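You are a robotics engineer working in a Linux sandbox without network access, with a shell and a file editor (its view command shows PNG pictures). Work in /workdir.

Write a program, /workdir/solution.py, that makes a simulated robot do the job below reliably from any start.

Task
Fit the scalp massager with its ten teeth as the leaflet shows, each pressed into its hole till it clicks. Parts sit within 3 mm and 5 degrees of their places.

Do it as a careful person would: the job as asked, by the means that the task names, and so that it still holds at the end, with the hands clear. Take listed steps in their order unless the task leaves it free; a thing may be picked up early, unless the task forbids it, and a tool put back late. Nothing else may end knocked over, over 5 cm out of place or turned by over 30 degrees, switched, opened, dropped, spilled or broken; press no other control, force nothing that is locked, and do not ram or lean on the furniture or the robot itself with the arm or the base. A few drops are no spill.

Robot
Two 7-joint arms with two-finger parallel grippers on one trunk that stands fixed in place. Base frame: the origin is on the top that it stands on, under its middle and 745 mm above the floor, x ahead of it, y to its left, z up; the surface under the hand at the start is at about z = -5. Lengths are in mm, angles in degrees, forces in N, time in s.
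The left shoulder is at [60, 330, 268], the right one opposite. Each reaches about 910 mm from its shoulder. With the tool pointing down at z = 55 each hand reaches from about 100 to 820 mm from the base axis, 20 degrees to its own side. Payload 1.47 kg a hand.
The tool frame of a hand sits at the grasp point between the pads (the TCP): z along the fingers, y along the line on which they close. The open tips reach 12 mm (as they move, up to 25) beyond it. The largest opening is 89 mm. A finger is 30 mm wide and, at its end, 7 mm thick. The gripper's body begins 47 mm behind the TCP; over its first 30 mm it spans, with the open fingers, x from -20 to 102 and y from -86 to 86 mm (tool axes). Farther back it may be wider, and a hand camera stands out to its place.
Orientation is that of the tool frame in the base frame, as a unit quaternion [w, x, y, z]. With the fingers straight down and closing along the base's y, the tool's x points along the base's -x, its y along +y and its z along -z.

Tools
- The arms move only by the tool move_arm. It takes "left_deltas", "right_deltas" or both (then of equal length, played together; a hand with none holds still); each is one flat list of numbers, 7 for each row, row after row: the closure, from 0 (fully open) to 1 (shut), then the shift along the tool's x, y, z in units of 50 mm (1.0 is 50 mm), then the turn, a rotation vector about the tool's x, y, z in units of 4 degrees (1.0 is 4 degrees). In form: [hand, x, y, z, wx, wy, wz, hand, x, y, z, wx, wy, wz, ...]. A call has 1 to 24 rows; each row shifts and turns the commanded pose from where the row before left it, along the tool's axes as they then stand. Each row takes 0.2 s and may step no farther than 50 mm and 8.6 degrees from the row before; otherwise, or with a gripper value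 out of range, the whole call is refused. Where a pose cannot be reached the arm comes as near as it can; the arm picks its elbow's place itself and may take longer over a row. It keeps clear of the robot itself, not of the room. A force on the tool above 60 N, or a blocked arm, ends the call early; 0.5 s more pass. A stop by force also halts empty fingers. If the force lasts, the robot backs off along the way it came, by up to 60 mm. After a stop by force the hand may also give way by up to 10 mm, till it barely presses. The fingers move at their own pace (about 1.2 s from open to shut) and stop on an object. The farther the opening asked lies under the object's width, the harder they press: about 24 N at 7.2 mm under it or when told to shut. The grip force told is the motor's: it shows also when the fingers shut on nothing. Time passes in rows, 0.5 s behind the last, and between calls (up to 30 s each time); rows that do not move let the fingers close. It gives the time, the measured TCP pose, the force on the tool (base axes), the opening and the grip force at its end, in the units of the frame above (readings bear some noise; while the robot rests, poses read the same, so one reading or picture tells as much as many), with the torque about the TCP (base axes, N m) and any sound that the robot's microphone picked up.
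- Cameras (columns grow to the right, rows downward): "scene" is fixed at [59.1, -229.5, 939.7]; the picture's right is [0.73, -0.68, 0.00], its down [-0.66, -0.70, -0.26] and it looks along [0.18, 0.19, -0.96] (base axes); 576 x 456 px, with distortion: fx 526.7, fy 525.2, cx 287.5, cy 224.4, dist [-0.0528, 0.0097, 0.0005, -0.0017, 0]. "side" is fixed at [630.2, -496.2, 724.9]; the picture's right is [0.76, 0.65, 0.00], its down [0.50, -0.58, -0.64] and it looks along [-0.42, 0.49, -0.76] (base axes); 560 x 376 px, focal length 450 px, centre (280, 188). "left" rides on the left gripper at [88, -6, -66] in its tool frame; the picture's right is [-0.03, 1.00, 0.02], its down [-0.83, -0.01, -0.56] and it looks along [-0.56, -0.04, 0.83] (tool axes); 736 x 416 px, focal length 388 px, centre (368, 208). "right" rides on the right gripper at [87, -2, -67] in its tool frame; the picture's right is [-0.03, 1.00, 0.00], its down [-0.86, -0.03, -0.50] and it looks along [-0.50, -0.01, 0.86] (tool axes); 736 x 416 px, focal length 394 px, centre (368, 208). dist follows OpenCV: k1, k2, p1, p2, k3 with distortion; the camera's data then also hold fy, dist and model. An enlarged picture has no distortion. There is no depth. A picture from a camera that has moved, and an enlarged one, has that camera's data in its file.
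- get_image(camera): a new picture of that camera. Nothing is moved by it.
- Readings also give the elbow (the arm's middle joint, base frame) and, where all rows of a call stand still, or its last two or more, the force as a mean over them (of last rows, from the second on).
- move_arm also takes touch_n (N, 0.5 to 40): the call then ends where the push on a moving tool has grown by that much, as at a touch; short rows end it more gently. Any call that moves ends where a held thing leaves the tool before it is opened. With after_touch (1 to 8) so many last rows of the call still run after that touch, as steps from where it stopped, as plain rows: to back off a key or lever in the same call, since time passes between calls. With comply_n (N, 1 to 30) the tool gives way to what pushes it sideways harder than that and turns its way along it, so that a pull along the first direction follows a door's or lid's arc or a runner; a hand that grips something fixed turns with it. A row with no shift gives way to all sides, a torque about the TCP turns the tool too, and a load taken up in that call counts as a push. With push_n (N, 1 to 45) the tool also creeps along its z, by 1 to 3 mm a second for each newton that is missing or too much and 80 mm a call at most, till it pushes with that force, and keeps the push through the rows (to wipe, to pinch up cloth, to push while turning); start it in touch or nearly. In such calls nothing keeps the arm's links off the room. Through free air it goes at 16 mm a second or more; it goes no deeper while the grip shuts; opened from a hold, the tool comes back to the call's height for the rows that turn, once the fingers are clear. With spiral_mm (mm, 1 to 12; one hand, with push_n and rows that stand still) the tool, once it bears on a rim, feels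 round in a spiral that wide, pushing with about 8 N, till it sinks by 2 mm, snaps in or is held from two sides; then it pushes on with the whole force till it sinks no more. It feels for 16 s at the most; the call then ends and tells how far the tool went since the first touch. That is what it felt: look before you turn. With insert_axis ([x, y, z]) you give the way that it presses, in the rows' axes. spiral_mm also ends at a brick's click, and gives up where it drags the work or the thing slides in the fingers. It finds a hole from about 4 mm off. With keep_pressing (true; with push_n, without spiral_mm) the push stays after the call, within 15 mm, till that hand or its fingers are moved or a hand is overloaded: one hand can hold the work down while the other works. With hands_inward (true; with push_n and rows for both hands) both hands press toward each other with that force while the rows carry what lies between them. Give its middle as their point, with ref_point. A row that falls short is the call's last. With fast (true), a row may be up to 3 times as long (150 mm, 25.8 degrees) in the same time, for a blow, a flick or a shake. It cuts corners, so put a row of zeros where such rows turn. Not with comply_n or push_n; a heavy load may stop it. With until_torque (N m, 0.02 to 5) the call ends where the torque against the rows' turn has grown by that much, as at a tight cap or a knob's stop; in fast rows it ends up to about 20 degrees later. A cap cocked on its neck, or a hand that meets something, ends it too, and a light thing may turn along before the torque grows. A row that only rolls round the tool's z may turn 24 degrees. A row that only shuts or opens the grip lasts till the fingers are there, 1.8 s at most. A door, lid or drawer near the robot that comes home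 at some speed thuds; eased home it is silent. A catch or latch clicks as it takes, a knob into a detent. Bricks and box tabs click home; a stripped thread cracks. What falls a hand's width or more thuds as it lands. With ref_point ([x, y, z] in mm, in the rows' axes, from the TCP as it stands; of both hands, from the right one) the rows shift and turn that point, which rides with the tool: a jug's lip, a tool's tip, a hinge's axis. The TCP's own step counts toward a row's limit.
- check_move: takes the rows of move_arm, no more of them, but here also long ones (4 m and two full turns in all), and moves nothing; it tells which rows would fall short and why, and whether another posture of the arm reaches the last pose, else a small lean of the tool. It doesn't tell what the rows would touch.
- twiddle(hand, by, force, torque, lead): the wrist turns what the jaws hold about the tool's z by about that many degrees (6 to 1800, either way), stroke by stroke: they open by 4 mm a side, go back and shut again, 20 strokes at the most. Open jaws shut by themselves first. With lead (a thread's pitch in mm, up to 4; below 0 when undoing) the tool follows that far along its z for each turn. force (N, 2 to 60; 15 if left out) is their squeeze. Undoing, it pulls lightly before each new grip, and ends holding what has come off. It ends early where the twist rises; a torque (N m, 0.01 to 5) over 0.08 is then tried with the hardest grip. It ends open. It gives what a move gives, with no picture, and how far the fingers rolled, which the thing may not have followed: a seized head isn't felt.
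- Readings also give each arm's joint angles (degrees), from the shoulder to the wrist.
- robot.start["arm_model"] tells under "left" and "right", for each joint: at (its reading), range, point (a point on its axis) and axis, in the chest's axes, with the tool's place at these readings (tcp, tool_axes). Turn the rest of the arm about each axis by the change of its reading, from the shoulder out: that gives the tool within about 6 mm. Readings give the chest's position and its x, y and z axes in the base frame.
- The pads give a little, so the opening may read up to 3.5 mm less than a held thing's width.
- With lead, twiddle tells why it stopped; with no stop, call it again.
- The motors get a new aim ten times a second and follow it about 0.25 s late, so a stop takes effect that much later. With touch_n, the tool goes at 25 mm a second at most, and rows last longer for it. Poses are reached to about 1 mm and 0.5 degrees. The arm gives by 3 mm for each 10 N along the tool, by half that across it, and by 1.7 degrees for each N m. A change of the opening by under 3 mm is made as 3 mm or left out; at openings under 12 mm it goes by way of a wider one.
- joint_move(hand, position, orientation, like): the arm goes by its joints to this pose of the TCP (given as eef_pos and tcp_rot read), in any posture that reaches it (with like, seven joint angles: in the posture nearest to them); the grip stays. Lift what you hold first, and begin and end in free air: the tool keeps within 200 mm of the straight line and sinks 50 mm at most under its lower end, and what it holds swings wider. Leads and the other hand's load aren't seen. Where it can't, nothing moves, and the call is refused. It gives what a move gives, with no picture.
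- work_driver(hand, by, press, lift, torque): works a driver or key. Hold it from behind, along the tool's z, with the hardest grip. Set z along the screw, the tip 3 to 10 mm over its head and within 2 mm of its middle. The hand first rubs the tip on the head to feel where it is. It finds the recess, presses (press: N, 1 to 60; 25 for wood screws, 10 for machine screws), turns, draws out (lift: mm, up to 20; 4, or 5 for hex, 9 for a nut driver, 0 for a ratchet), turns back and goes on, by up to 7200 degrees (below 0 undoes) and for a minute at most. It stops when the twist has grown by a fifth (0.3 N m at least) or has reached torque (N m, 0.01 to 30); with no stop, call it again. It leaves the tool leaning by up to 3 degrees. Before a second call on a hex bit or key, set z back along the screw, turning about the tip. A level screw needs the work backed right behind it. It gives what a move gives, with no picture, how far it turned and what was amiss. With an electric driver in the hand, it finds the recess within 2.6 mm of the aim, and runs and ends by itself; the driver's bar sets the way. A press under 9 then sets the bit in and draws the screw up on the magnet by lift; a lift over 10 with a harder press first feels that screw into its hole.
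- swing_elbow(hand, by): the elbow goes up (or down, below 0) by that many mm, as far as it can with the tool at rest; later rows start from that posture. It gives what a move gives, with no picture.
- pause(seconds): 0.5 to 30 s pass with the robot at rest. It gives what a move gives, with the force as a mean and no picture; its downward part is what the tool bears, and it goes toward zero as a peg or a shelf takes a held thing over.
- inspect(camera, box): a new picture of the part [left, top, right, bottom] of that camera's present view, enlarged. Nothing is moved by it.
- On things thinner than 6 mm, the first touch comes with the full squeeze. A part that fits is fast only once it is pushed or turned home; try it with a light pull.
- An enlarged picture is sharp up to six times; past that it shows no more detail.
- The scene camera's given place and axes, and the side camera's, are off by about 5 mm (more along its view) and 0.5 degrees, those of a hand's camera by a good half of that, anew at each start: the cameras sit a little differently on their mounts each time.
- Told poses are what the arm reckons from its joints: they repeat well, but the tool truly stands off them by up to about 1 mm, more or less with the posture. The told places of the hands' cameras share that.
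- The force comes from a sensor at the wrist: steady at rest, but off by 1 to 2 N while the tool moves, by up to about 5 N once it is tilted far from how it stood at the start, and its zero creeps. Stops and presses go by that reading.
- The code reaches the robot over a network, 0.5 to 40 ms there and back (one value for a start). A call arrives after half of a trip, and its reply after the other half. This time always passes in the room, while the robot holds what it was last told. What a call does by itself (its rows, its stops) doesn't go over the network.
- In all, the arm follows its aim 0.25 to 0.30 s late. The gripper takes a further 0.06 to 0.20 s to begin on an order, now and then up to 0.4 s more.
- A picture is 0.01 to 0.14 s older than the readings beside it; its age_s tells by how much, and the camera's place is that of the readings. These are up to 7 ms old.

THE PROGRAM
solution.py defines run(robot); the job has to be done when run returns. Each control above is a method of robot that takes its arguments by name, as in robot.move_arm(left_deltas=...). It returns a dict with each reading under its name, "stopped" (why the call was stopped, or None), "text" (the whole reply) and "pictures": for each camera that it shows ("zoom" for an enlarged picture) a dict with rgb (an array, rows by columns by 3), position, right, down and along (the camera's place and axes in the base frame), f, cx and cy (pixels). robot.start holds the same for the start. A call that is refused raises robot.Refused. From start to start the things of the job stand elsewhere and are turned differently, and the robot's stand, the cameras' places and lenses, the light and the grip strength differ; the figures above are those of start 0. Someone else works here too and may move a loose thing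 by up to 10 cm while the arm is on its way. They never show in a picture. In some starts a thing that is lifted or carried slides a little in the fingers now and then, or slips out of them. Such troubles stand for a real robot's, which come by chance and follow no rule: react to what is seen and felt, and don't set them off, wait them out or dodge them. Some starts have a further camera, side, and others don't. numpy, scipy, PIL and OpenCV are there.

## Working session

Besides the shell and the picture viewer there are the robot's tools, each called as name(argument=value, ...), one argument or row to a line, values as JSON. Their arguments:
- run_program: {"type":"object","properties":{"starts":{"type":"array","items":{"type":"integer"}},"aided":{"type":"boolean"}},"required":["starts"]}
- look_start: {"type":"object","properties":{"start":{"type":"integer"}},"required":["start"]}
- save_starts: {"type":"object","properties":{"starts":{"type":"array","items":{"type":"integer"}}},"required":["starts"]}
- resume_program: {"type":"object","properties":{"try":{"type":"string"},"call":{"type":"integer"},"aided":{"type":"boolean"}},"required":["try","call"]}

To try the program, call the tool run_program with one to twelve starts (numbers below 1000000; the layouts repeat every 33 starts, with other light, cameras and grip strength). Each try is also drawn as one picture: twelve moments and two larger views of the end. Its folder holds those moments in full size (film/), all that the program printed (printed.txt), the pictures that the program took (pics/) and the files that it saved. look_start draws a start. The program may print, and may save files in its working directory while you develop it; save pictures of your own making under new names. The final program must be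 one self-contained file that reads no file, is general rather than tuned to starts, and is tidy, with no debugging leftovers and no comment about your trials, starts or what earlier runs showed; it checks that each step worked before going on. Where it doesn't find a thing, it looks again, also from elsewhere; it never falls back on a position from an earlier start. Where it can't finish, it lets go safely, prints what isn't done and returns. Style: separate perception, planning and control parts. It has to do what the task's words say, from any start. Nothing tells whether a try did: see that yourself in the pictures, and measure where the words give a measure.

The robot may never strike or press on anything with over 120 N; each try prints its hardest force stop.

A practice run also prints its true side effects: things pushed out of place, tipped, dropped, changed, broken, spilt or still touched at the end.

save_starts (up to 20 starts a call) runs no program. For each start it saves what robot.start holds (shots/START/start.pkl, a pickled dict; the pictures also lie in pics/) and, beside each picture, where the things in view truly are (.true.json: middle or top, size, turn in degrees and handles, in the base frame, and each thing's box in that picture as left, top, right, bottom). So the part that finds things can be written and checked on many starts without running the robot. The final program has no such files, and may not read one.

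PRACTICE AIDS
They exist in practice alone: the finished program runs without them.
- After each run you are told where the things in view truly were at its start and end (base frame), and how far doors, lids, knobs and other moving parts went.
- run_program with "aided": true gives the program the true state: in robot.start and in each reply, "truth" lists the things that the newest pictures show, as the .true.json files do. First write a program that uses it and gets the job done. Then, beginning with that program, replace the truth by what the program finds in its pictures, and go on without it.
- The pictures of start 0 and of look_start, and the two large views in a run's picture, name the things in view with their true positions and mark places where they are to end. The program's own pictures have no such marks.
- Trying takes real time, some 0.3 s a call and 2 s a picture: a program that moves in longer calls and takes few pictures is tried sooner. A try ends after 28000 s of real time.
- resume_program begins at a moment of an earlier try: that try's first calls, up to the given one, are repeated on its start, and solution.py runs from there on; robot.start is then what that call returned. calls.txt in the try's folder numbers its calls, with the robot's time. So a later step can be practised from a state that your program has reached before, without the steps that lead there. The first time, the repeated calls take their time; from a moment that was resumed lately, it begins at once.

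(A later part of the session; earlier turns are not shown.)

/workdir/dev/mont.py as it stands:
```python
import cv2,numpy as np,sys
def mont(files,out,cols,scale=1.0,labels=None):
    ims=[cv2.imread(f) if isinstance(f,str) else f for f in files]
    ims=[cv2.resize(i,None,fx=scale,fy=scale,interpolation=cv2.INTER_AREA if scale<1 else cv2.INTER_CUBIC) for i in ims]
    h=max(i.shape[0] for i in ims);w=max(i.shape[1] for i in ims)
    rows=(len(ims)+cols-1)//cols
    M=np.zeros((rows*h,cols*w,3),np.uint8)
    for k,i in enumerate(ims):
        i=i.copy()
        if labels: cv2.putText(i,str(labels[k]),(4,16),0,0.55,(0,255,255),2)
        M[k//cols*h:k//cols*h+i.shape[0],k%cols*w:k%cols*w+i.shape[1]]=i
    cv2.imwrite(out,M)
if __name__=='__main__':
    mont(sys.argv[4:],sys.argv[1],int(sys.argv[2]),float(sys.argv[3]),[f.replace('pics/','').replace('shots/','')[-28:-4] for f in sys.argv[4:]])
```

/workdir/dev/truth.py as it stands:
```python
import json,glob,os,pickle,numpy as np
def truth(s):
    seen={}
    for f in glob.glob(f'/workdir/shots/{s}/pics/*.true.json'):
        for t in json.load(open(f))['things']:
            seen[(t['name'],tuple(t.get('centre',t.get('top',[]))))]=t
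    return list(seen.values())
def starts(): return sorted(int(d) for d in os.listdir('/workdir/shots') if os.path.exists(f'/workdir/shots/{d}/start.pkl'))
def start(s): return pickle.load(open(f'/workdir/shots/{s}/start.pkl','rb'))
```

View /workdir/dev/m.png

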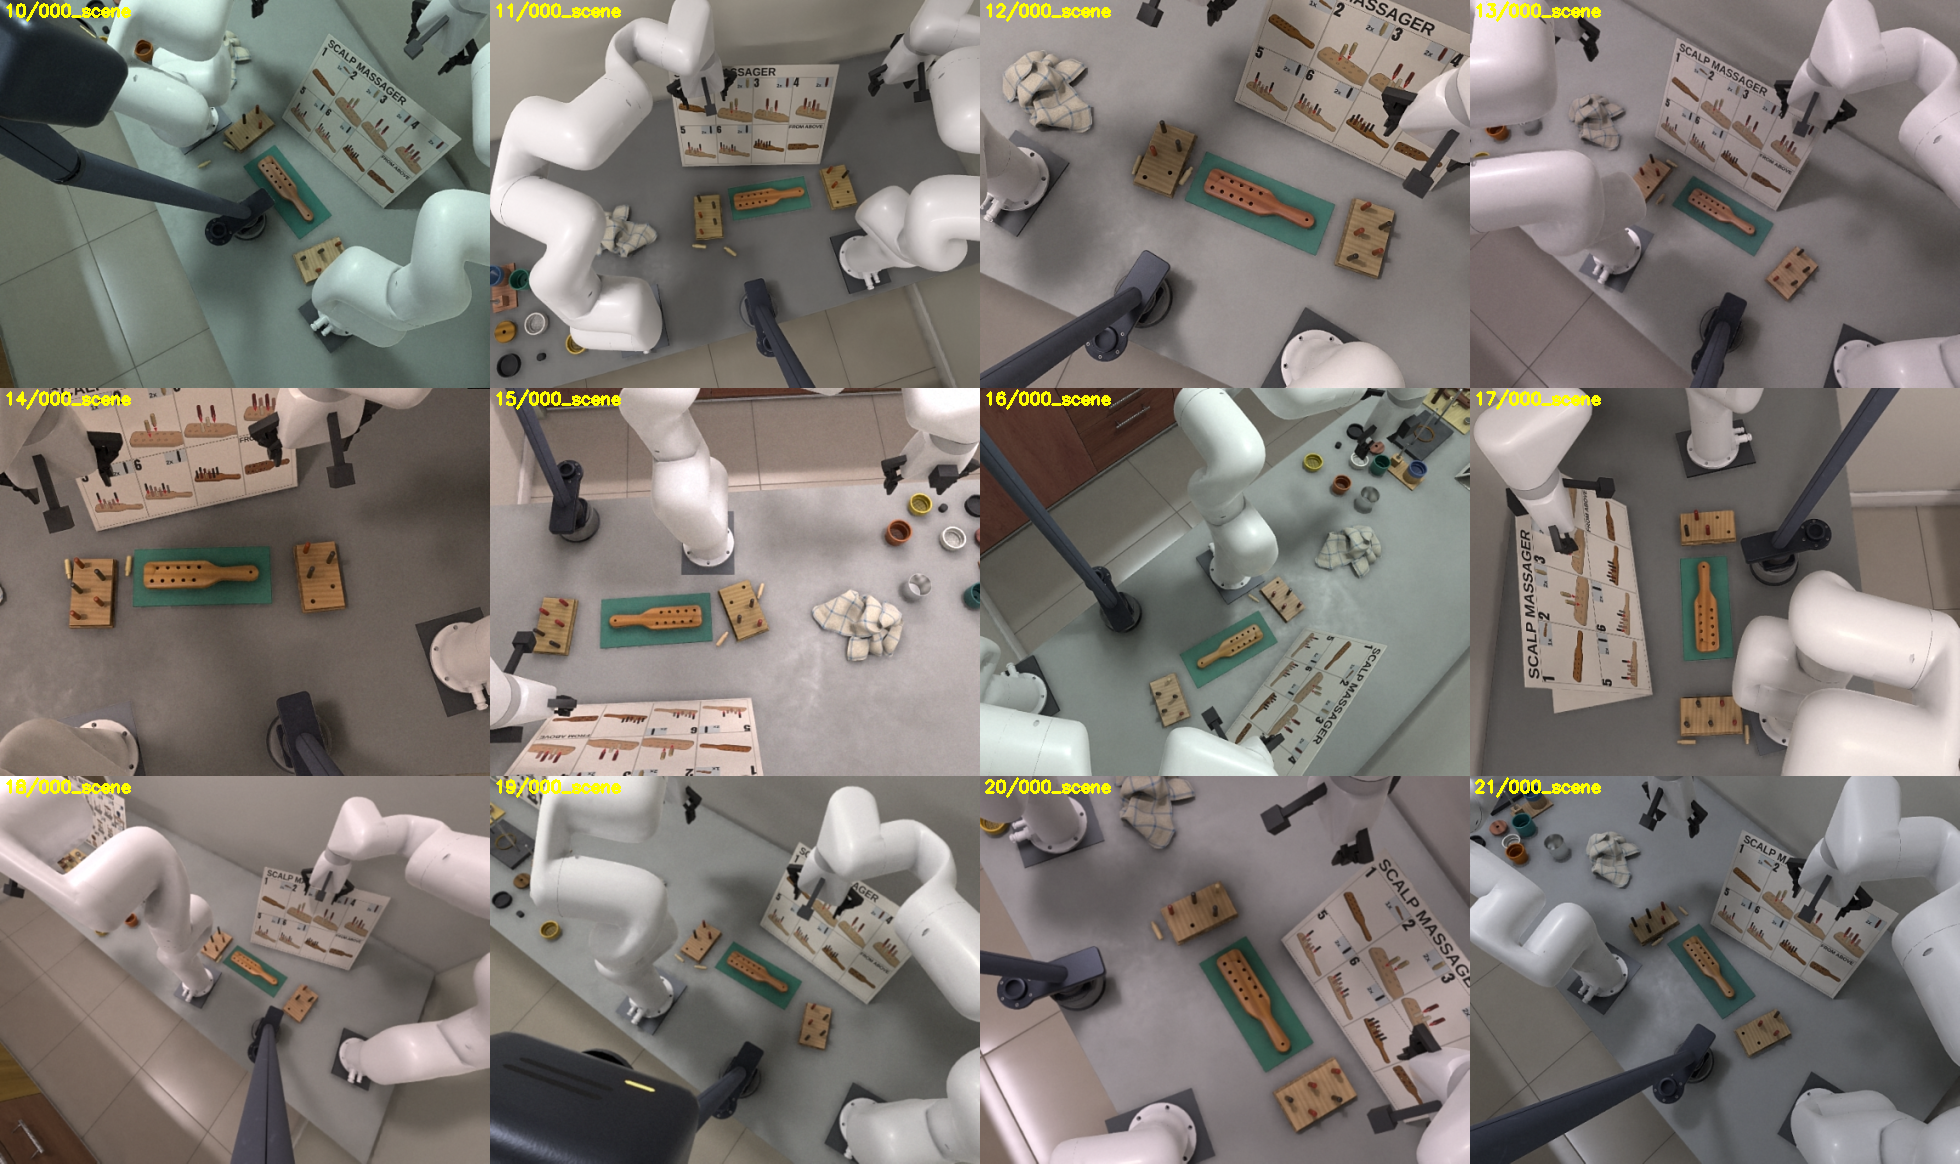

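View /workdir/dev/m2.png

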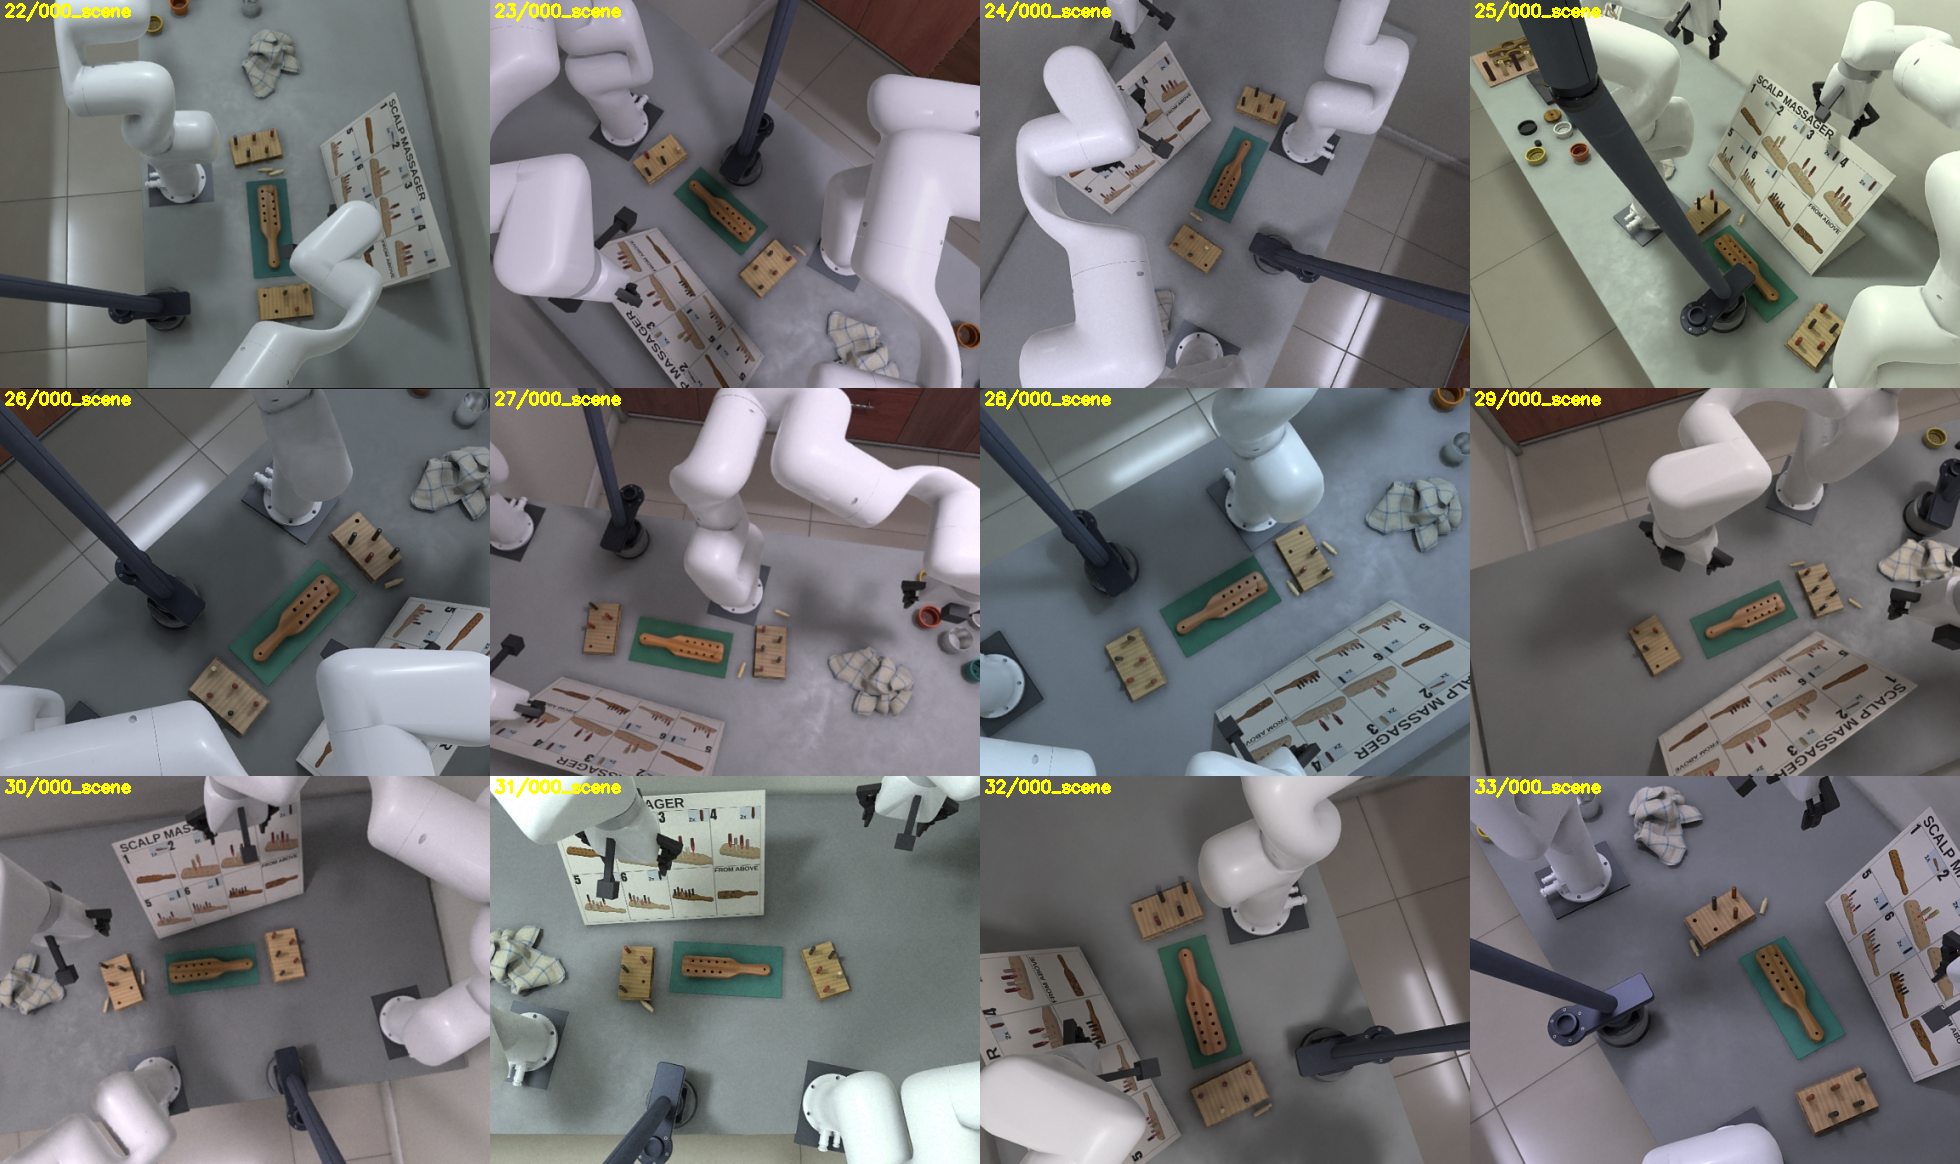

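```bash
cd /workdir; cat > dev/base.py <<'E'
import numpy as np, cv2
from scipy.spatial.transform import Rotation as Rot
def project(p, P):
    P=np.asarray(P,float)-p['position']
    z=P@p['along']; x=P@p['right']/z; y=P@p['down']/z
    if p.get('dist') is not None:
        k1,k2,p1,p2,k3=p['dist']; r=x*x+y*y; g=1+r*(k1+r*(k2+r*k3))
        x,y=x*g+2*p1*x*y+p2*(r+2*x*x), y*g+p1*(r+2*y*y)+2*p2*x*y
    return np.stack([p['cx']+p['f']*x,p['cy']+p.get('fy',p['f'])*y],-1)
def quatR(q): return Rot.from_quat([q[1],q[2],q[3],q[0]]).as_matrix()
def down(yaw,tilt=0):
    return Rot.from_euler('z',yaw,degrees=True).as_matrix()@np.diag([-1.,1,-1])@Rot.from_euler('y',tilt,degrees=True).as_matrix()
class Bot:
    def __init__(s,robot):
        s.r=robot; s.last=robot.start; s.grip={h:1-robot.start[h+'_grip_width']/89 for h in('left','right')}
        for h in s.grip: s.grip[h]=1.0 if robot.start[h+'_grasp_force']>5 else max(0,s.grip[h])
        s.log=[]
    def pose(s,h): return np.array(s.last[h+'_eef_pos'],float),quatR(s.last[h+'_tcp_rot'])
    def rows(s,p0,R0,p1,R1,g,step=40,turn=8):
        rv=Rot.from_matrix(R0.T@R1).as_rotvec()
        n=int(max(1,np.ceil(np.linalg.norm(p1-p0)/step),np.ceil(np.degrees(np.linalg.norm(rv))/turn)))
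        out=[];R=R0
        for i in range(n):
            out.append([g,*(R.T@(p1-p0)/n/50),*(np.degrees(rv)/n/4)]); R=R@Rot.from_rotvec(rv/n).as_matrix()
        return out
    def send(s,h,rows,**k):
        s.last=s.r.move_arm(**{h+'_deltas':[float(v) for r in rows for v in r]},**k); return s.last
    def go(s,h,p,R=None,g=None,step=40,**k):
        p0,R0=s.pose(h)
        if g is not None: s.grip[h]=g
        rows=s.rows(p0,R0,np.array(p,float),R0 if R is None else R,s.grip[h],step)
        for i in range(0,len(rows),24):
            s.send(h,rows[i:i+24],**k)
            if s.last['stopped']: print('STOP',s.last['stopped']); break
        return s.last
    def jaw(s,h,g):
        s.grip[h]=g; return s.send(h,[[g,0,0,0,0,0,0]])
    def pic(s,cam,name,box=None):
        r=s.r.get_image(camera=cam) if box is None else s.r.inspect(camera=cam,box=[int(b) for b in box])
        p=list(r['pictures'].values())[0]
        import pickle
        pickle.dump(dict(pic=p,truth=r.get('truth'),state={k:v for k,v in s.last.items() if k!='pictures'}),open(name+'.pkl','wb'))
        cv2.imwrite(name+'.png',p['rgb'][...,::-1]); return r
E
cd dev; python3 -c "
from truth import *; from base import *; from mont import mont
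ims=[]
for s in [0,5,7,8,9,15,22,23]:
    p=start(s)['pictures']['scene']
    X,Y=np.meshgrid(np.arange(600,-200,-2.),np.arange(500,-500,-2.),indexing='ij')
    uv=project(p,np.stack([X,Y,0*X],-1)).astype(np.float32)
    im=cv2.remap(p['rgb'][...,::-1].copy(),uv[...,0],uv[...,1],cv2.INTER_LINEAR)
    im[::50,::4]=255; im[::4,::50]=255; cv2.circle(im,(250,300),3,(0,0,255),-1)
    ims.append(im)
mont(ims,'m.png',4,0.9)
"
cd ..; cp dev/base.py solution.py; cat >> solution.py <<'E'
def run(robot):
    b=Bot(robot)
    r=b.go('right',[330,-420,330],down(0)); print(r.keys()); print(r['text'])
    b.go('left',[330,250,330],down(0))
    r=b.pic('scene','leaf',[350,0,560,290]); print(r['text'],{k:(v if k!='rgb' else v.shape) for k,v in r['pictures']['zoom'].items()})
    b.go('right',[330,-160,260],down(-9,-25))
    r=b.pic('right','leaf2'); print(r['text'])
    r=b.pic('right','leaf3',[100,0,636,300]); print({k:(v if k!='rgb' else v.shape) for k,v in r['pictures']['zoom'].items()})
    b.go('right',[311,-70,110],down(0))
    r=b.pic('right','back'); print(r.get('truth'))
    r=b.pic('right','backz',[250,120,490,240]); print({k:(v if k!='rgb' else v.shape) for k,v in r['pictures']['zoom'].items()})
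    b.go('right',[280,-328,130],down(0))
    b.pic('right','rack')
    b.go('left',[373,80,100],down(0))
    b.pic('left','lying')
    p=project(b.r.get_image(camera='left')['pictures']['left'],[373,80,0])
    r=b.pic('left','lyingz',[p[0]-60,p[1]-35,p[0]+60,p[1]+35]); print({k:(v if k!='rgb' else v.shape) for k,v in r['pictures']['zoom'].items()})
    r=b.jaw('right',1); print(r['text'])
    b.pic('right','shut')
E
```

```text
(no output)
```

View /workdir/dev/m.png

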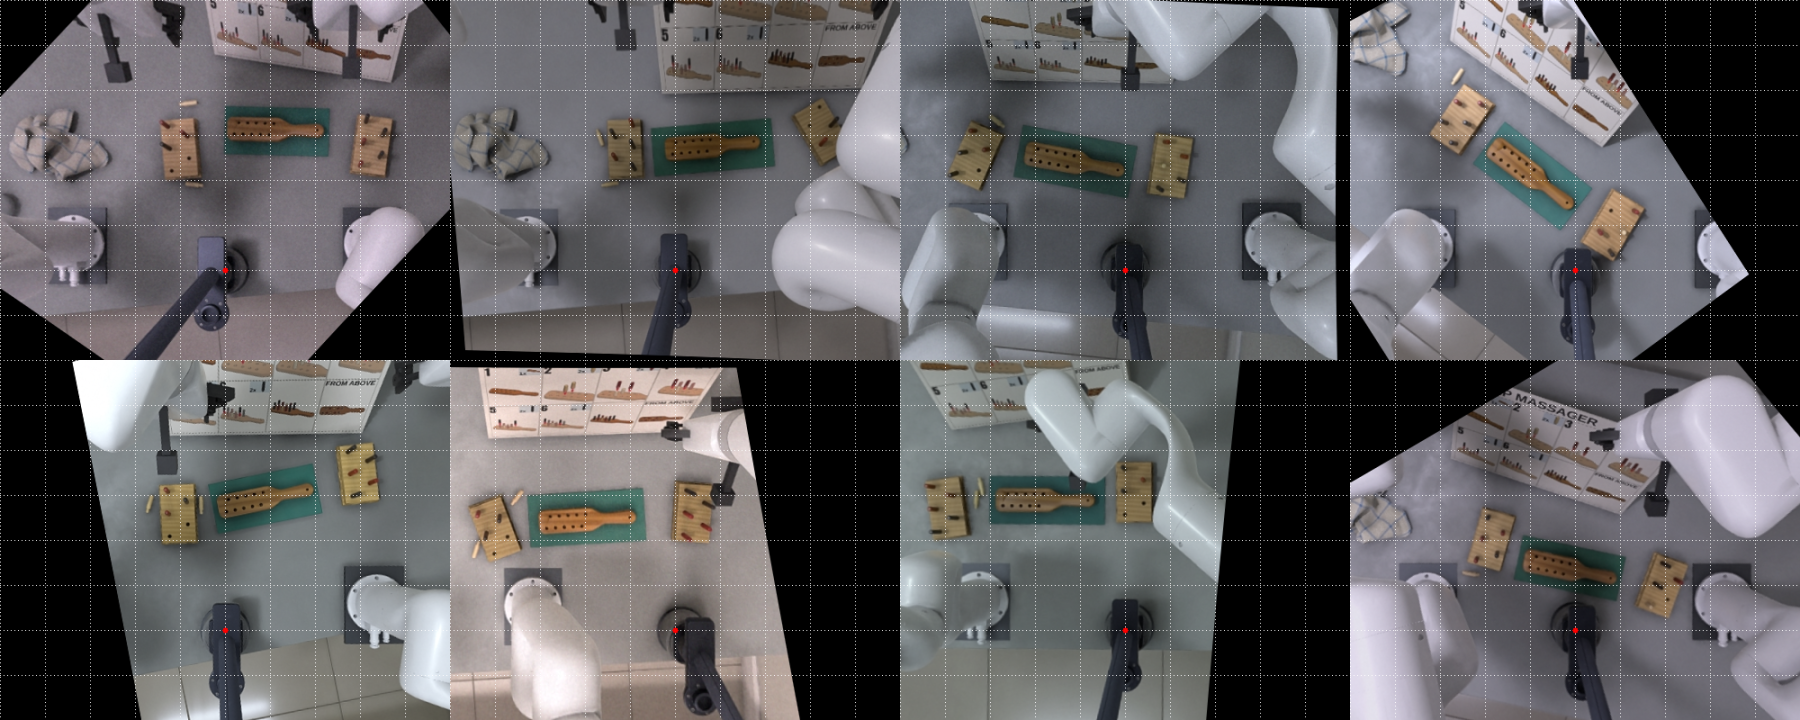

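run_program(
  starts=[0],
  aided=true,
)

```text
start 0: the program ran to its end; ended at 13 s after 17 calls; force stops 0; side effects: none; picture: runs/003_start0/film.png
truly, at the start (base frame, mm): long wooden tooth middle [328.0, -315.0, 33.0], turned 98.0 degrees; medium wooden tooth middle [231.0, -302.0, 29.0], turned -104.0 degrees; short wooden tooth middle [192.0, 67.0, 0.0], turned 173.0 degrees; medium wooden tooth middle [317.0, 120.0, 29.0], turned -27.0 degrees; long wooden tooth middle [268.0, 116.0, 33.0], turned -114.0 degrees; long wooden tooth middle [298.0, -352.0, 33.0], turned 164.0 degrees; medium wooden tooth middle [296.0, 78.0, 29.0], turned 138.0 degrees; short wooden tooth middle [373.0, 80.0, 0.0], turned -172.0 degrees; medium wooden tooth middle [280.0, -308.0, 29.0], turned -13.0 degrees; long wooden tooth middle [250.0, -345.0, 33.0], turned -121.0 degrees; leaflet middle [541.0, -190.0, 121.0], turned -99.0 degrees; tooth rack middle [270.0, 96.0, 4.0], turned -85.0 degrees; wooden massager back middle [311.0, -116.0, 7.0], turned -91.0 degrees; tooth rack middle [277.0, -328.0, 4.0], turned -98.0 degrees; green rubber mat middle [311.0, -117.0, -3.0], turned -91.0 degrees; muslin middle [270.0, 385.0, 16.0], its own corners [[353.0, 337.0, -5.0], [319.0, 447.0, -4.0], [216.0, 433.0, -5.0], [246.0, 257.0, -5.0]], 21% lying open
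truly, at the end (base frame, mm): long wooden tooth middle [328.0, -315.0, 33.0], turned 98.0 degrees; medium wooden tooth middle [231.0, -302.0, 29.0], turned -104.0 degrees; short wooden tooth middle [192.0, 67.0, 0.0], turned 173.0 degrees; medium wooden tooth middle [317.0, 120.0, 29.0], turned -27.0 degrees; long wooden tooth middle [268.0, 116.0, 33.0], turned -114.0 degrees; long wooden tooth middle [298.0, -352.0, 33.0], turned 164.0 degrees; medium wooden tooth middle [296.0, 78.0, 29.0], turned 138.0 degrees; short wooden tooth middle [373.0, 80.0, 0.0], turned -172.0 degrees; medium wooden tooth middle [280.0, -308.0, 29.0], turned -13.0 degrees; long wooden tooth middle [250.0, -345.0, 33.0], turned -121.0 degrees; tooth rack middle [277.0, -328.0, 4.0], turned -98.0 degrees; tooth rack middle [270.0, 96.0, 4.0], turned -85.0 degrees; wooden massager back middle [311.0, -116.0, 7.0], turned -91.0 degrees; green rubber mat middle [311.0, -117.0, -3.0], turned -91.0 degrees; leaflet middle [541.0, -190.0, 121.0], turned -99.0 degrees; muslin middle [270.0, 385.0, 16.0], its own corners [[353.0, 337.0, -5.0], [319.0, 447.0, -4.0], [216.0, 433.0, -5.0], [246.0, 257.0, -5.0]], 21% lying open
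, 53.0]}, {'name': 'long wooden tooth', 'centre': [250.0, -345.0, 33.0], 'size': [11.0, 11.0, 56.0], 'yaw': -121.0, 'tilt': 0, 'foot_top_z': [5.0, 61.0]}, {'name': 'wooden massager back', 'centre': [311.0, -116.0, 7.0], 'size': [213.0, 51.0, 16.0], 'yaw': -91.0, 'tilt': 0, 'foot_top_z': [-1.0, 15.0]}, {'name': 'green rubber mat', 'centre': [311.0, -117.0, -3.0], 'size': [234.0, 108.0, 4.0], 'yaw': -91.0, 'tilt': 0, 'foot_top_z': [-5.0, -1.0]}, {'name': 'tooth rack', 'centre': [270.0, 96.0, 4.0], 'size': [81.0, 132.0, 19.0], 'yaw': -85.0, 'tilt': 0, 'foot_top_z': [-5.0, 14.0]}, {'name': 'leaflet', 'centre': [541.0, -190.0, 121.0], 'size': [398.0, 183.0, 252.0], 'yaw': -99.0, 'tilt': 0, 'foot_top_z': [-5.0, 247.0]}, {'name': 'tooth rack', 'centre': [277.0, -328.0, 4.0], 'size': [81.0, 132.0, 19.0], 'yaw': -98.0, 'tilt': 0, 'foot_top_z': [-5.0, 14.0]}, {'name': 'muslin', 'centre': [270.0, 385.0, 16.0], 'corners': [[196.0, 348.0, 11.0], [246.0, 257.0, -5.0], [353.0, 337.0, -5.0], [271.0, 466.0, 14.0]], 'top_z': 67.0, 'own_corners': [[353.0, 337.0, -5.0], [319.0, 447.0, -4.0], [216.0, 433.0, -5.0], [246.0, 257.0, -5.0]], 'lies_open': 0.21}]
{'position': array([224.7, -74.2, 176.5]), 'right': array([0.0224, 0.9997, 0.0086]), 'down': array([ 0.866 , -0.0238,  0.4994]), 'along': array([ 0.4995, -0.0038, -0.8663]), 'f': 1207.9, 'cx': 361.9, 'cy': 293.9, 'age_s': 0.038, 'rgb': (416, 736, 3)}
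{'position': array([286.1,  73.6, 165.7]), 'right': array([ 0.0334,  0.9992, -0.0219]), 'down': array([ 0.8319, -0.0157,  0.5546]), 'along': array([ 0.5538, -0.0368, -0.8318]), 'f': 2306.8, 'cx': 207.5, 'cy': 457.6, 'age_s': 0.036, 'rgb': (416, 736, 3)}
time: 13.4
left_eef_pos: [373.7, 80.4, 100.3]
left_tcp_rot: [0.0, 0.0, 1.0, 0.0]
left_contact_force: [0.2, 0.1, 0.0]
left_mean force: [0.07, 0.04, 0.02]
left_wrist_torque: [-0.01, 0.02, 0.0]
left_grip_width: 88.8
left_grasp_force: 0.1
left_joint angles: [36.9, -1.0, 1.6, 141.6, 0.0, 39.5, -141.5]
left_elbow: [97.1, 301.0, 561.9]
right_eef_pos: [278.6, -327.3, 129.8]
right_tcp_rot: [-0.001, 0.002, 1.0, 0.0]
right_contact_force: [-0.1, -0.2, 0.5]
right_mean force: [-0.13, -0.35, 0.44]
right_wrist_torque: [0.03, -0.02, 0.0]
right_grip_width: 0.0
right_grasp_force: 19.6
right_joint angles: [33.3, -56.9, -36.1, 170.4, -32.9, 64.9, -152.8]
right_elbow: [-109.0, -478.0, 463.9]
right joints allow a turn about the tool's z of: [360.0, -60.0]
chest position: [0.1, 0.0, 268.0]
chest axes: [[1.0, 0.0, 0.0], [0.0, 1.0, 0.0], [0.0, 0.0, 1.0]]
```

```bash
cd /workdir; ls runs/003_start0 runs/003_start0/*/ | head -80 | tr '\n' ' '; head -c 2500 runs/003_start0/printed.txt; cat runs/003_start0/calls.txt | cut -c1-200; cd runs/003_start0; python3 ../../dev/mont.py ../../dev/m.png 2 1 leaf.png leaf2.png leaf3.png back.png backz.png rack.png lyingz.png shut.png
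```

```text
runs/003_start0: back.pkl back.png backz.pkl backz.png calls.txt film film.png leaf.pkl leaf.png leaf2.pkl leaf2.png leaf3.pkl leaf3.png lying.pkl lying.png lyingz.pkl lyingz.png pics printed.txt rack.pkl rack.png shut.pkl shut.png solution.py  runs/003_start0/film/: 00_0s.png 01_0s.png 02_5s.png 03_5s.png 04_5s.png 05_5s.png 06_11s.png 07_11s.png 08_11s.png 09_11s.png 10_13s.png 11_13s.png  runs/003_start0/pics/: 000_left.json 000_left.png 000_right.json 000_right.png 000_scene.json 000_scene.png 000_side.json 000_side.png 003_zoom.json 003_zoom.png 006_right.json 006_right.png 007_zoom.json 007_zoom.png 009_right.json 009_right.png 010_zoom.json 010_zoom.png 012_right.json 012_right.png 015_left.json 015_left.png 016_left.json 016_left.png 017_zoom.json 017_zoom.png 019_right.json 019_right.png dict_keys(['stopped', 'text', 'time', 'left_eef_pos', 'left_tcp_rot', 'left_contact_force', 'left_wrist_torque', 'left_grip_width', 'left_grasp_force', 'left_joint angles', 'left_elbow', 'right_eef_pos', 'right_tcp_rot', 'right_contact_force', 'right_wrist_torque', 'right_grip_width', 'right_grasp_force', 'right_joint angles', 'right_elbow', "right joints allow a turn about the tool's z of", 'chest position', 'chest axes', 'truth', 'pictures'])
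time: 1.6
left_eef_pos: [387.4, 56.3, 280.1]
left_tcp_rot: [0.0, 0.0, 1.0, 0.0]
left_contact_force: [0.0, -0.1, 0.1]
left_wrist_torque: [0.01, 0.01, 0.0]
left_grip_width: 88.8
left_grasp_force: 0.1
left_joint angles: [35.3, -9.9, 4.2, 118.9, 0.8, 70.9, -140.8]
left_elbow: [59.1, 326.0, 565.9]
right_eef_pos: [329.6, -420.2, 330.0]
right_tcp_rot: [0.001, 0.0, 1.0, 0.0]
right_contact_force: [-0.1, -0.3, 0.1]
right_wrist_torque: [0.04, -0.01, 0.0]
right_grip_width: 88.8
right_grasp_force: 0.0
right_joint angles: [48.7, -57.7, -38.5, 130.7, -32.1, 98.7, -159.8]
right_elbow: [-64.2, -521.1, 458.9]
right joints allow a turn about the tool's z of: [360.0, -70.0]
chest position: [0.1, 0.0, 268.0]
chest axes: [[1.0, -0.0001, 0.0], [0.0001, 1.0, 0.0], [0.0, 0.0, 1.0]]
1.53 times; it has an f, cx and cy of its own {'position': array([  59.1, -229.5,  939.7]), 'right': array([ 0.7296, -0.6839,  0.    ]), 'down': array([-0.6595, -0.7035, -0.2649]), 'along': array([ 0.1812,  0.1933, -0.9643]), 'f': 803.7, 'cx': 113.3, 'cy': 352.4, 'age_s': 0.074, 'rgb': (454, 576, 3)}
taken
{'position': array([ 223.1, -145. ,  283. ]), 'right': array([0.1795, 0.9836, 0.0153]), 'down': array([ 0.5591, -0.1148,  0.8212]), 'along': array([ 0.8095, -0.1388, -0.5705]), 'f': 540.9, 'cx': 368.0, 'cy': 285.6, 'age_s': 0.034, 'rgb': (416, 736, 3)}
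[{'name': 'long wooden tooth', 'centre': [328.0, -315.0, 33.0], 'size': [11.0, 11.0, 56.0], 'yaw': 98.0, 'tilt': 0, 'foot_top_z': [5.0, 61.0]}, {'name': 'medium wooden tooth', 'centre': [231.0, -302.0, 29.0], 'size': [11.0, 11.0, 48.0], 'yaw': -104.0, 'tilt': 0, 'foot_top_z': [5.0, 53.0]}, {'name': 'short wooden tooth', 'centre': [192.0, 67.0, 0.0], 'size': [11.0, 11.0, 40.0], 'yaw': 173.0, 'tilt': 91, 'foot_top_z': [-7.0, 7.0]}, {'name': 'medium wooden tooth', 'centre': [317.0, 120.0, 29.0], 'size': [11.0, 11.0, 48.0], 'yaw': -27.0, 'tilt': 0, 'foot_top_z': [5.0, 53.0]}, {'name': 'long wooden tooth', 'centre': [268.0, 116.0, 33.0], 'size': [11.0, 11.0, 56.0], 'yaw': -114.0, 'tilt': 0, 'foot_top_z': [5.0, 61.0]},1 1.6 s move_arm
2 3.5 s move_arm
3 3.5 s inspect
4 5.5 s move_arm
5 5.5 s get_image
6 5.5 s inspect
7 7.1 s move_arm
8 7.1 s get_image
9 7.1 s inspect
10 9.2 s move_arm
11 9.2 s get_image
12 11.4 s move_arm
13 11.4 s get_image
14 11.4 s get_image
15 11.5 s inspect
16 13.4 s move_arm
17 13.4 s get_image
```

View /workdir/dev/m.png

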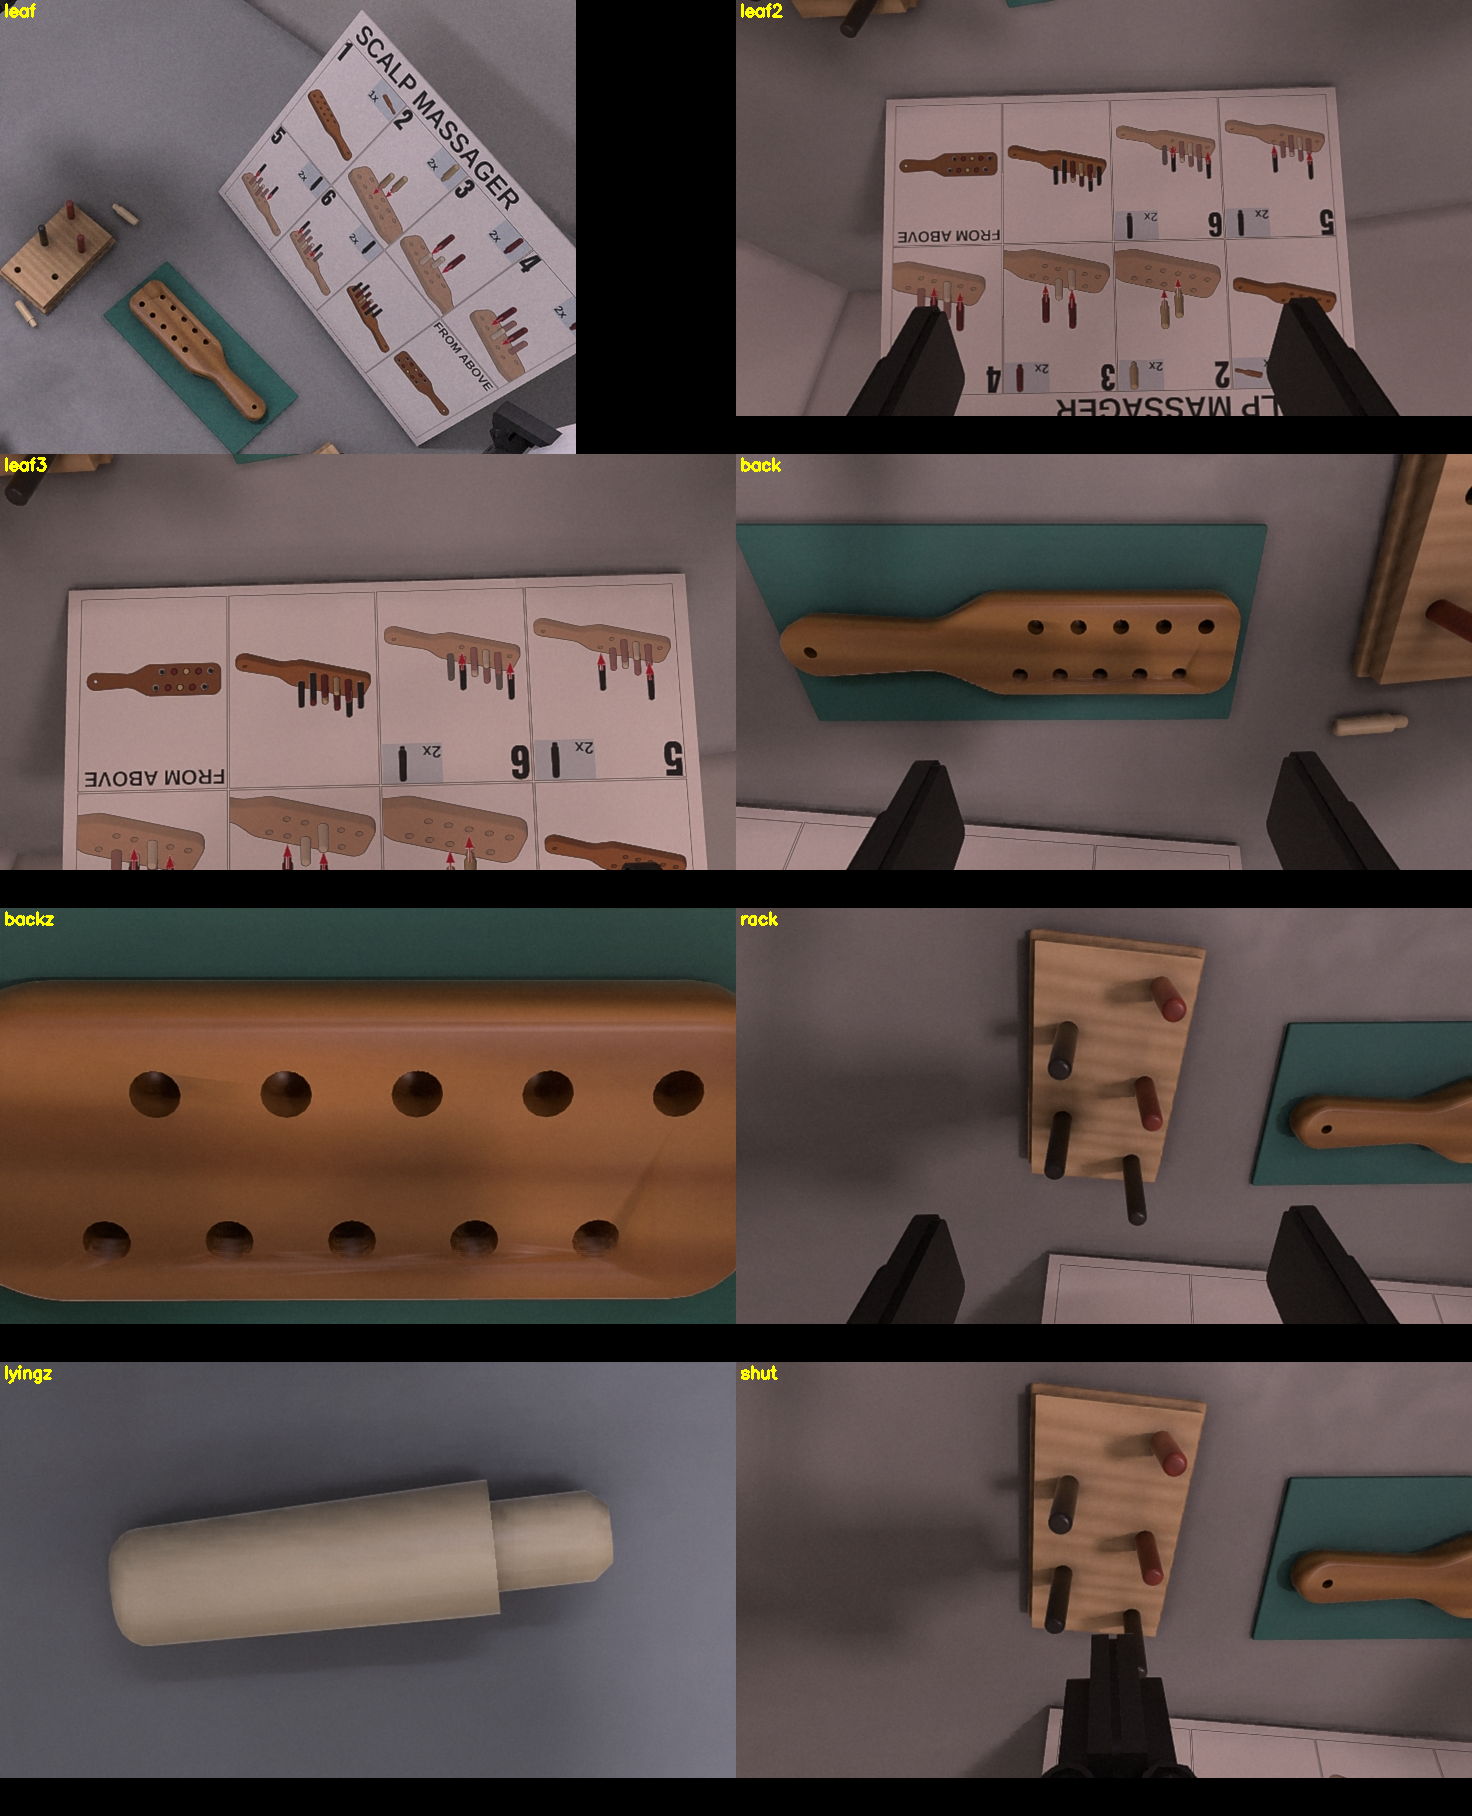

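```bash
cd /workdir/dev; cat >> base.py <<'E'
def ray(p,uv):
    uv=np.asarray(uv,float); x=(uv[...,0]-p['cx'])/p['f']; y=(uv[...,1]-p['cy'])/p.get('fy',p['f'])
    d=x[...,None]*p['right']+y[...,None]*p['down']+p['along']
    return d/np.linalg.norm(d,axis=-1,keepdims=True)
def onz(p,uv,z):
    d=ray(p,uv); return p['position']+d*((z-p['position'][2])/d[...,2])[...,None]
def tri(obs):
    A=np.zeros((3,3));b=np.zeros(3)
    for p,uv in obs:
        d=ray(p,uv);M=np.eye(3)-np.outer(d,d);A+=M;b+=M@p['position']
    return np.linalg.solve(A,b)
E
python3 -c "
from truth import *; from base import *; from mont import mont
L=lambda n:pickle.load(open('../runs/003_start0/'+n+'.pkl','rb'))['pic']
a,b=L('leaf'),L('leaf2')
print(tri([(a,(219,190)),(b,(1335-736,86))]),tri([(a,(418,445)),(b,(886-736,98))]),tri([(a,(344,52)),(b,(1335-736+15,378))]))
print([(s,[t['size'] for t in truth(s) if t['name']=='leaflet']) for s in starts()[:12]])
ims=[];lab=[]
for s in starts():
    l=[t for t in truth(s) if t['name']=='leaflet'][0]
    c=np.array(l['centre']);w,d,h=l['size'];y=np.radians(l['yaw'])
    ex=np.array([np.cos(y),np.sin(y),0]);ey=np.array([-np.sin(y),np.cos(y),0])
    U,V=np.meshgrid(np.linspace(-.53,.53,420),np.linspace(0.85,-.05,270))
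    P=c+U[...,None]*w*ex+(V[...,None]-.5)*(d*ey*0.98+[0,0,h])
    p=start(s)['pictures']['scene']
    uv=project(p,P).astype(np.float32)
    ims.append(cv2.remap(p['rgb'][...,::-1].copy(),uv[...,0],uv[...,1],cv2.INTER_CUBIC));lab.append(s)
k=[1,4,5,6,9,10,11,12,13,16,17,22,25,27,28,29]
mont([ims[i] for i in k],'m.png',4,1,k)
"
```

```text
[487.13922021  25.04455671  -8.53171033] [ 415.63636926 -368.38288483    5.26935519] [590.4946773  -11.5774661  217.56966988]
[(0, [[398.0, 183.0, 252.0]]), (1, [[426.0, 195.0, 269.0]]), (2, [[418.0, 192.0, 264.0]]), (3, [[444.0, 204.0, 280.0]]), (4, [[397.0, 182.0, 251.0]]), (5, [[442.0, 203.0, 279.0]]), (6, [[414.0, 190.0, 261.0]]), (7, [[404.0, 185.0, 255.0]]), (8, [[410.0, 188.0, 259.0]]), (9, [[428.0, 196.0, 270.0]]), (10, [[389.0, 179.0, 246.0]]), (11, [[443.0, 203.0, 280.0]])]
```

View /workdir/dev/m.png

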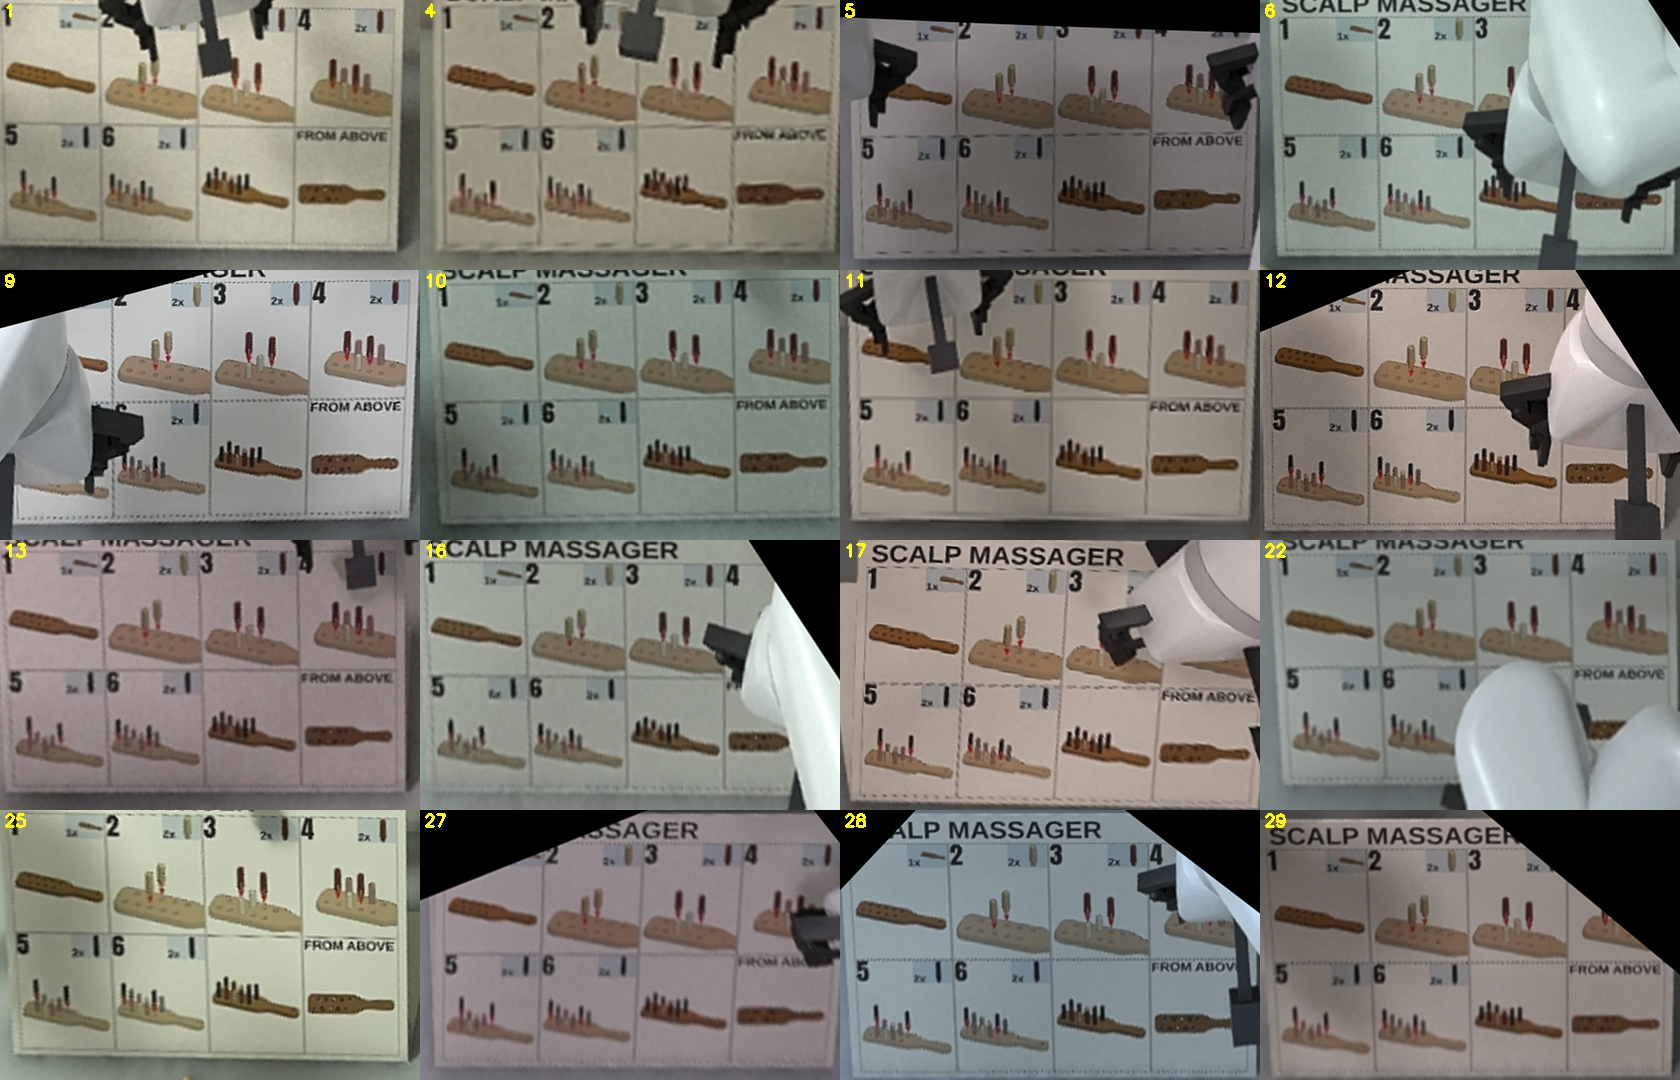

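```bash
cd /workdir; cp dev/base.py solution.py; cat >> solution.py <<'E'
def zoom(b,h,name,P,half):
    pic=b.r.get_image(camera=h)['pictures'][h]
    p=project(pic,P); z=(np.array(P)-pic['position'])@pic['along']; w=half*pic['f']/z
    return b.pic(h,name,[max(0,p[0]-w),max(0,p[1]-w*.565),min(736,p[0]+w),min(416,p[1]+w*.565)])
def run(robot):
    b=Bot(robot)
    b.go('left',[330,250,330],down(0))
    b.go('right',[330,-160,290],down(-9,-30))
    zoom(b,'right','l1',[545,-240,135],160)
    zoom(b,'right','l2',[515,-85,50],110)
    # view of the left hand from the right camera
    b.go('right',[300,-200,230],down(90,-60))
    b.go('left',[300,60,300],down(0)); b.jaw('left',1-14/89); print(b.last['left_grip_width'])
    zoom(b,'right','g1',[300,60,290],50)
    zoom(b,'right','g2',[280,60,380],260)
    b.go('left',[300,60,300],down(-90)); print(b.last['text'])
    zoom(b,'right','g3',[300,60,300],70)
    zoom(b,'right','g4',[300,60,380],260)
    for g in (0.8,0.7,0.6,0.5,0.4,0.2): print(g,b.jaw('left',g)['left_grip_width'])
    b.jaw('left',0.4)
    zoom(b,'right','g5',[300,60,310],90)
    b.go('left',[330,250,330],down(0))
    b.go('right',[311,-230,110],down(90,-35))
    zoom(b,'right','m1',[311,-70,15],45)
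    b.go('right',[311,-70,150],down(0,0))
    b.go('right',[311,-70,70],down(0,0))
    zoom(b,'right','m2',[311,-70,15],65)
    b.go('right',[390,-70,90],down(0,10))
    zoom(b,'right','m3',[311,-70,15],65)
    r=robot.check_move(right_deltas=[0,0,0,-2,0,0,0, 0,-12,0,0,0,0,0, 0,12,0,0,0,0,-30, 0,8,-5,0,0,0,0]); print(r)
    r=robot.check_move(right_deltas=[0,0,0,-2,0,0,0]); print(r)
E
```

```text
(no output)
```

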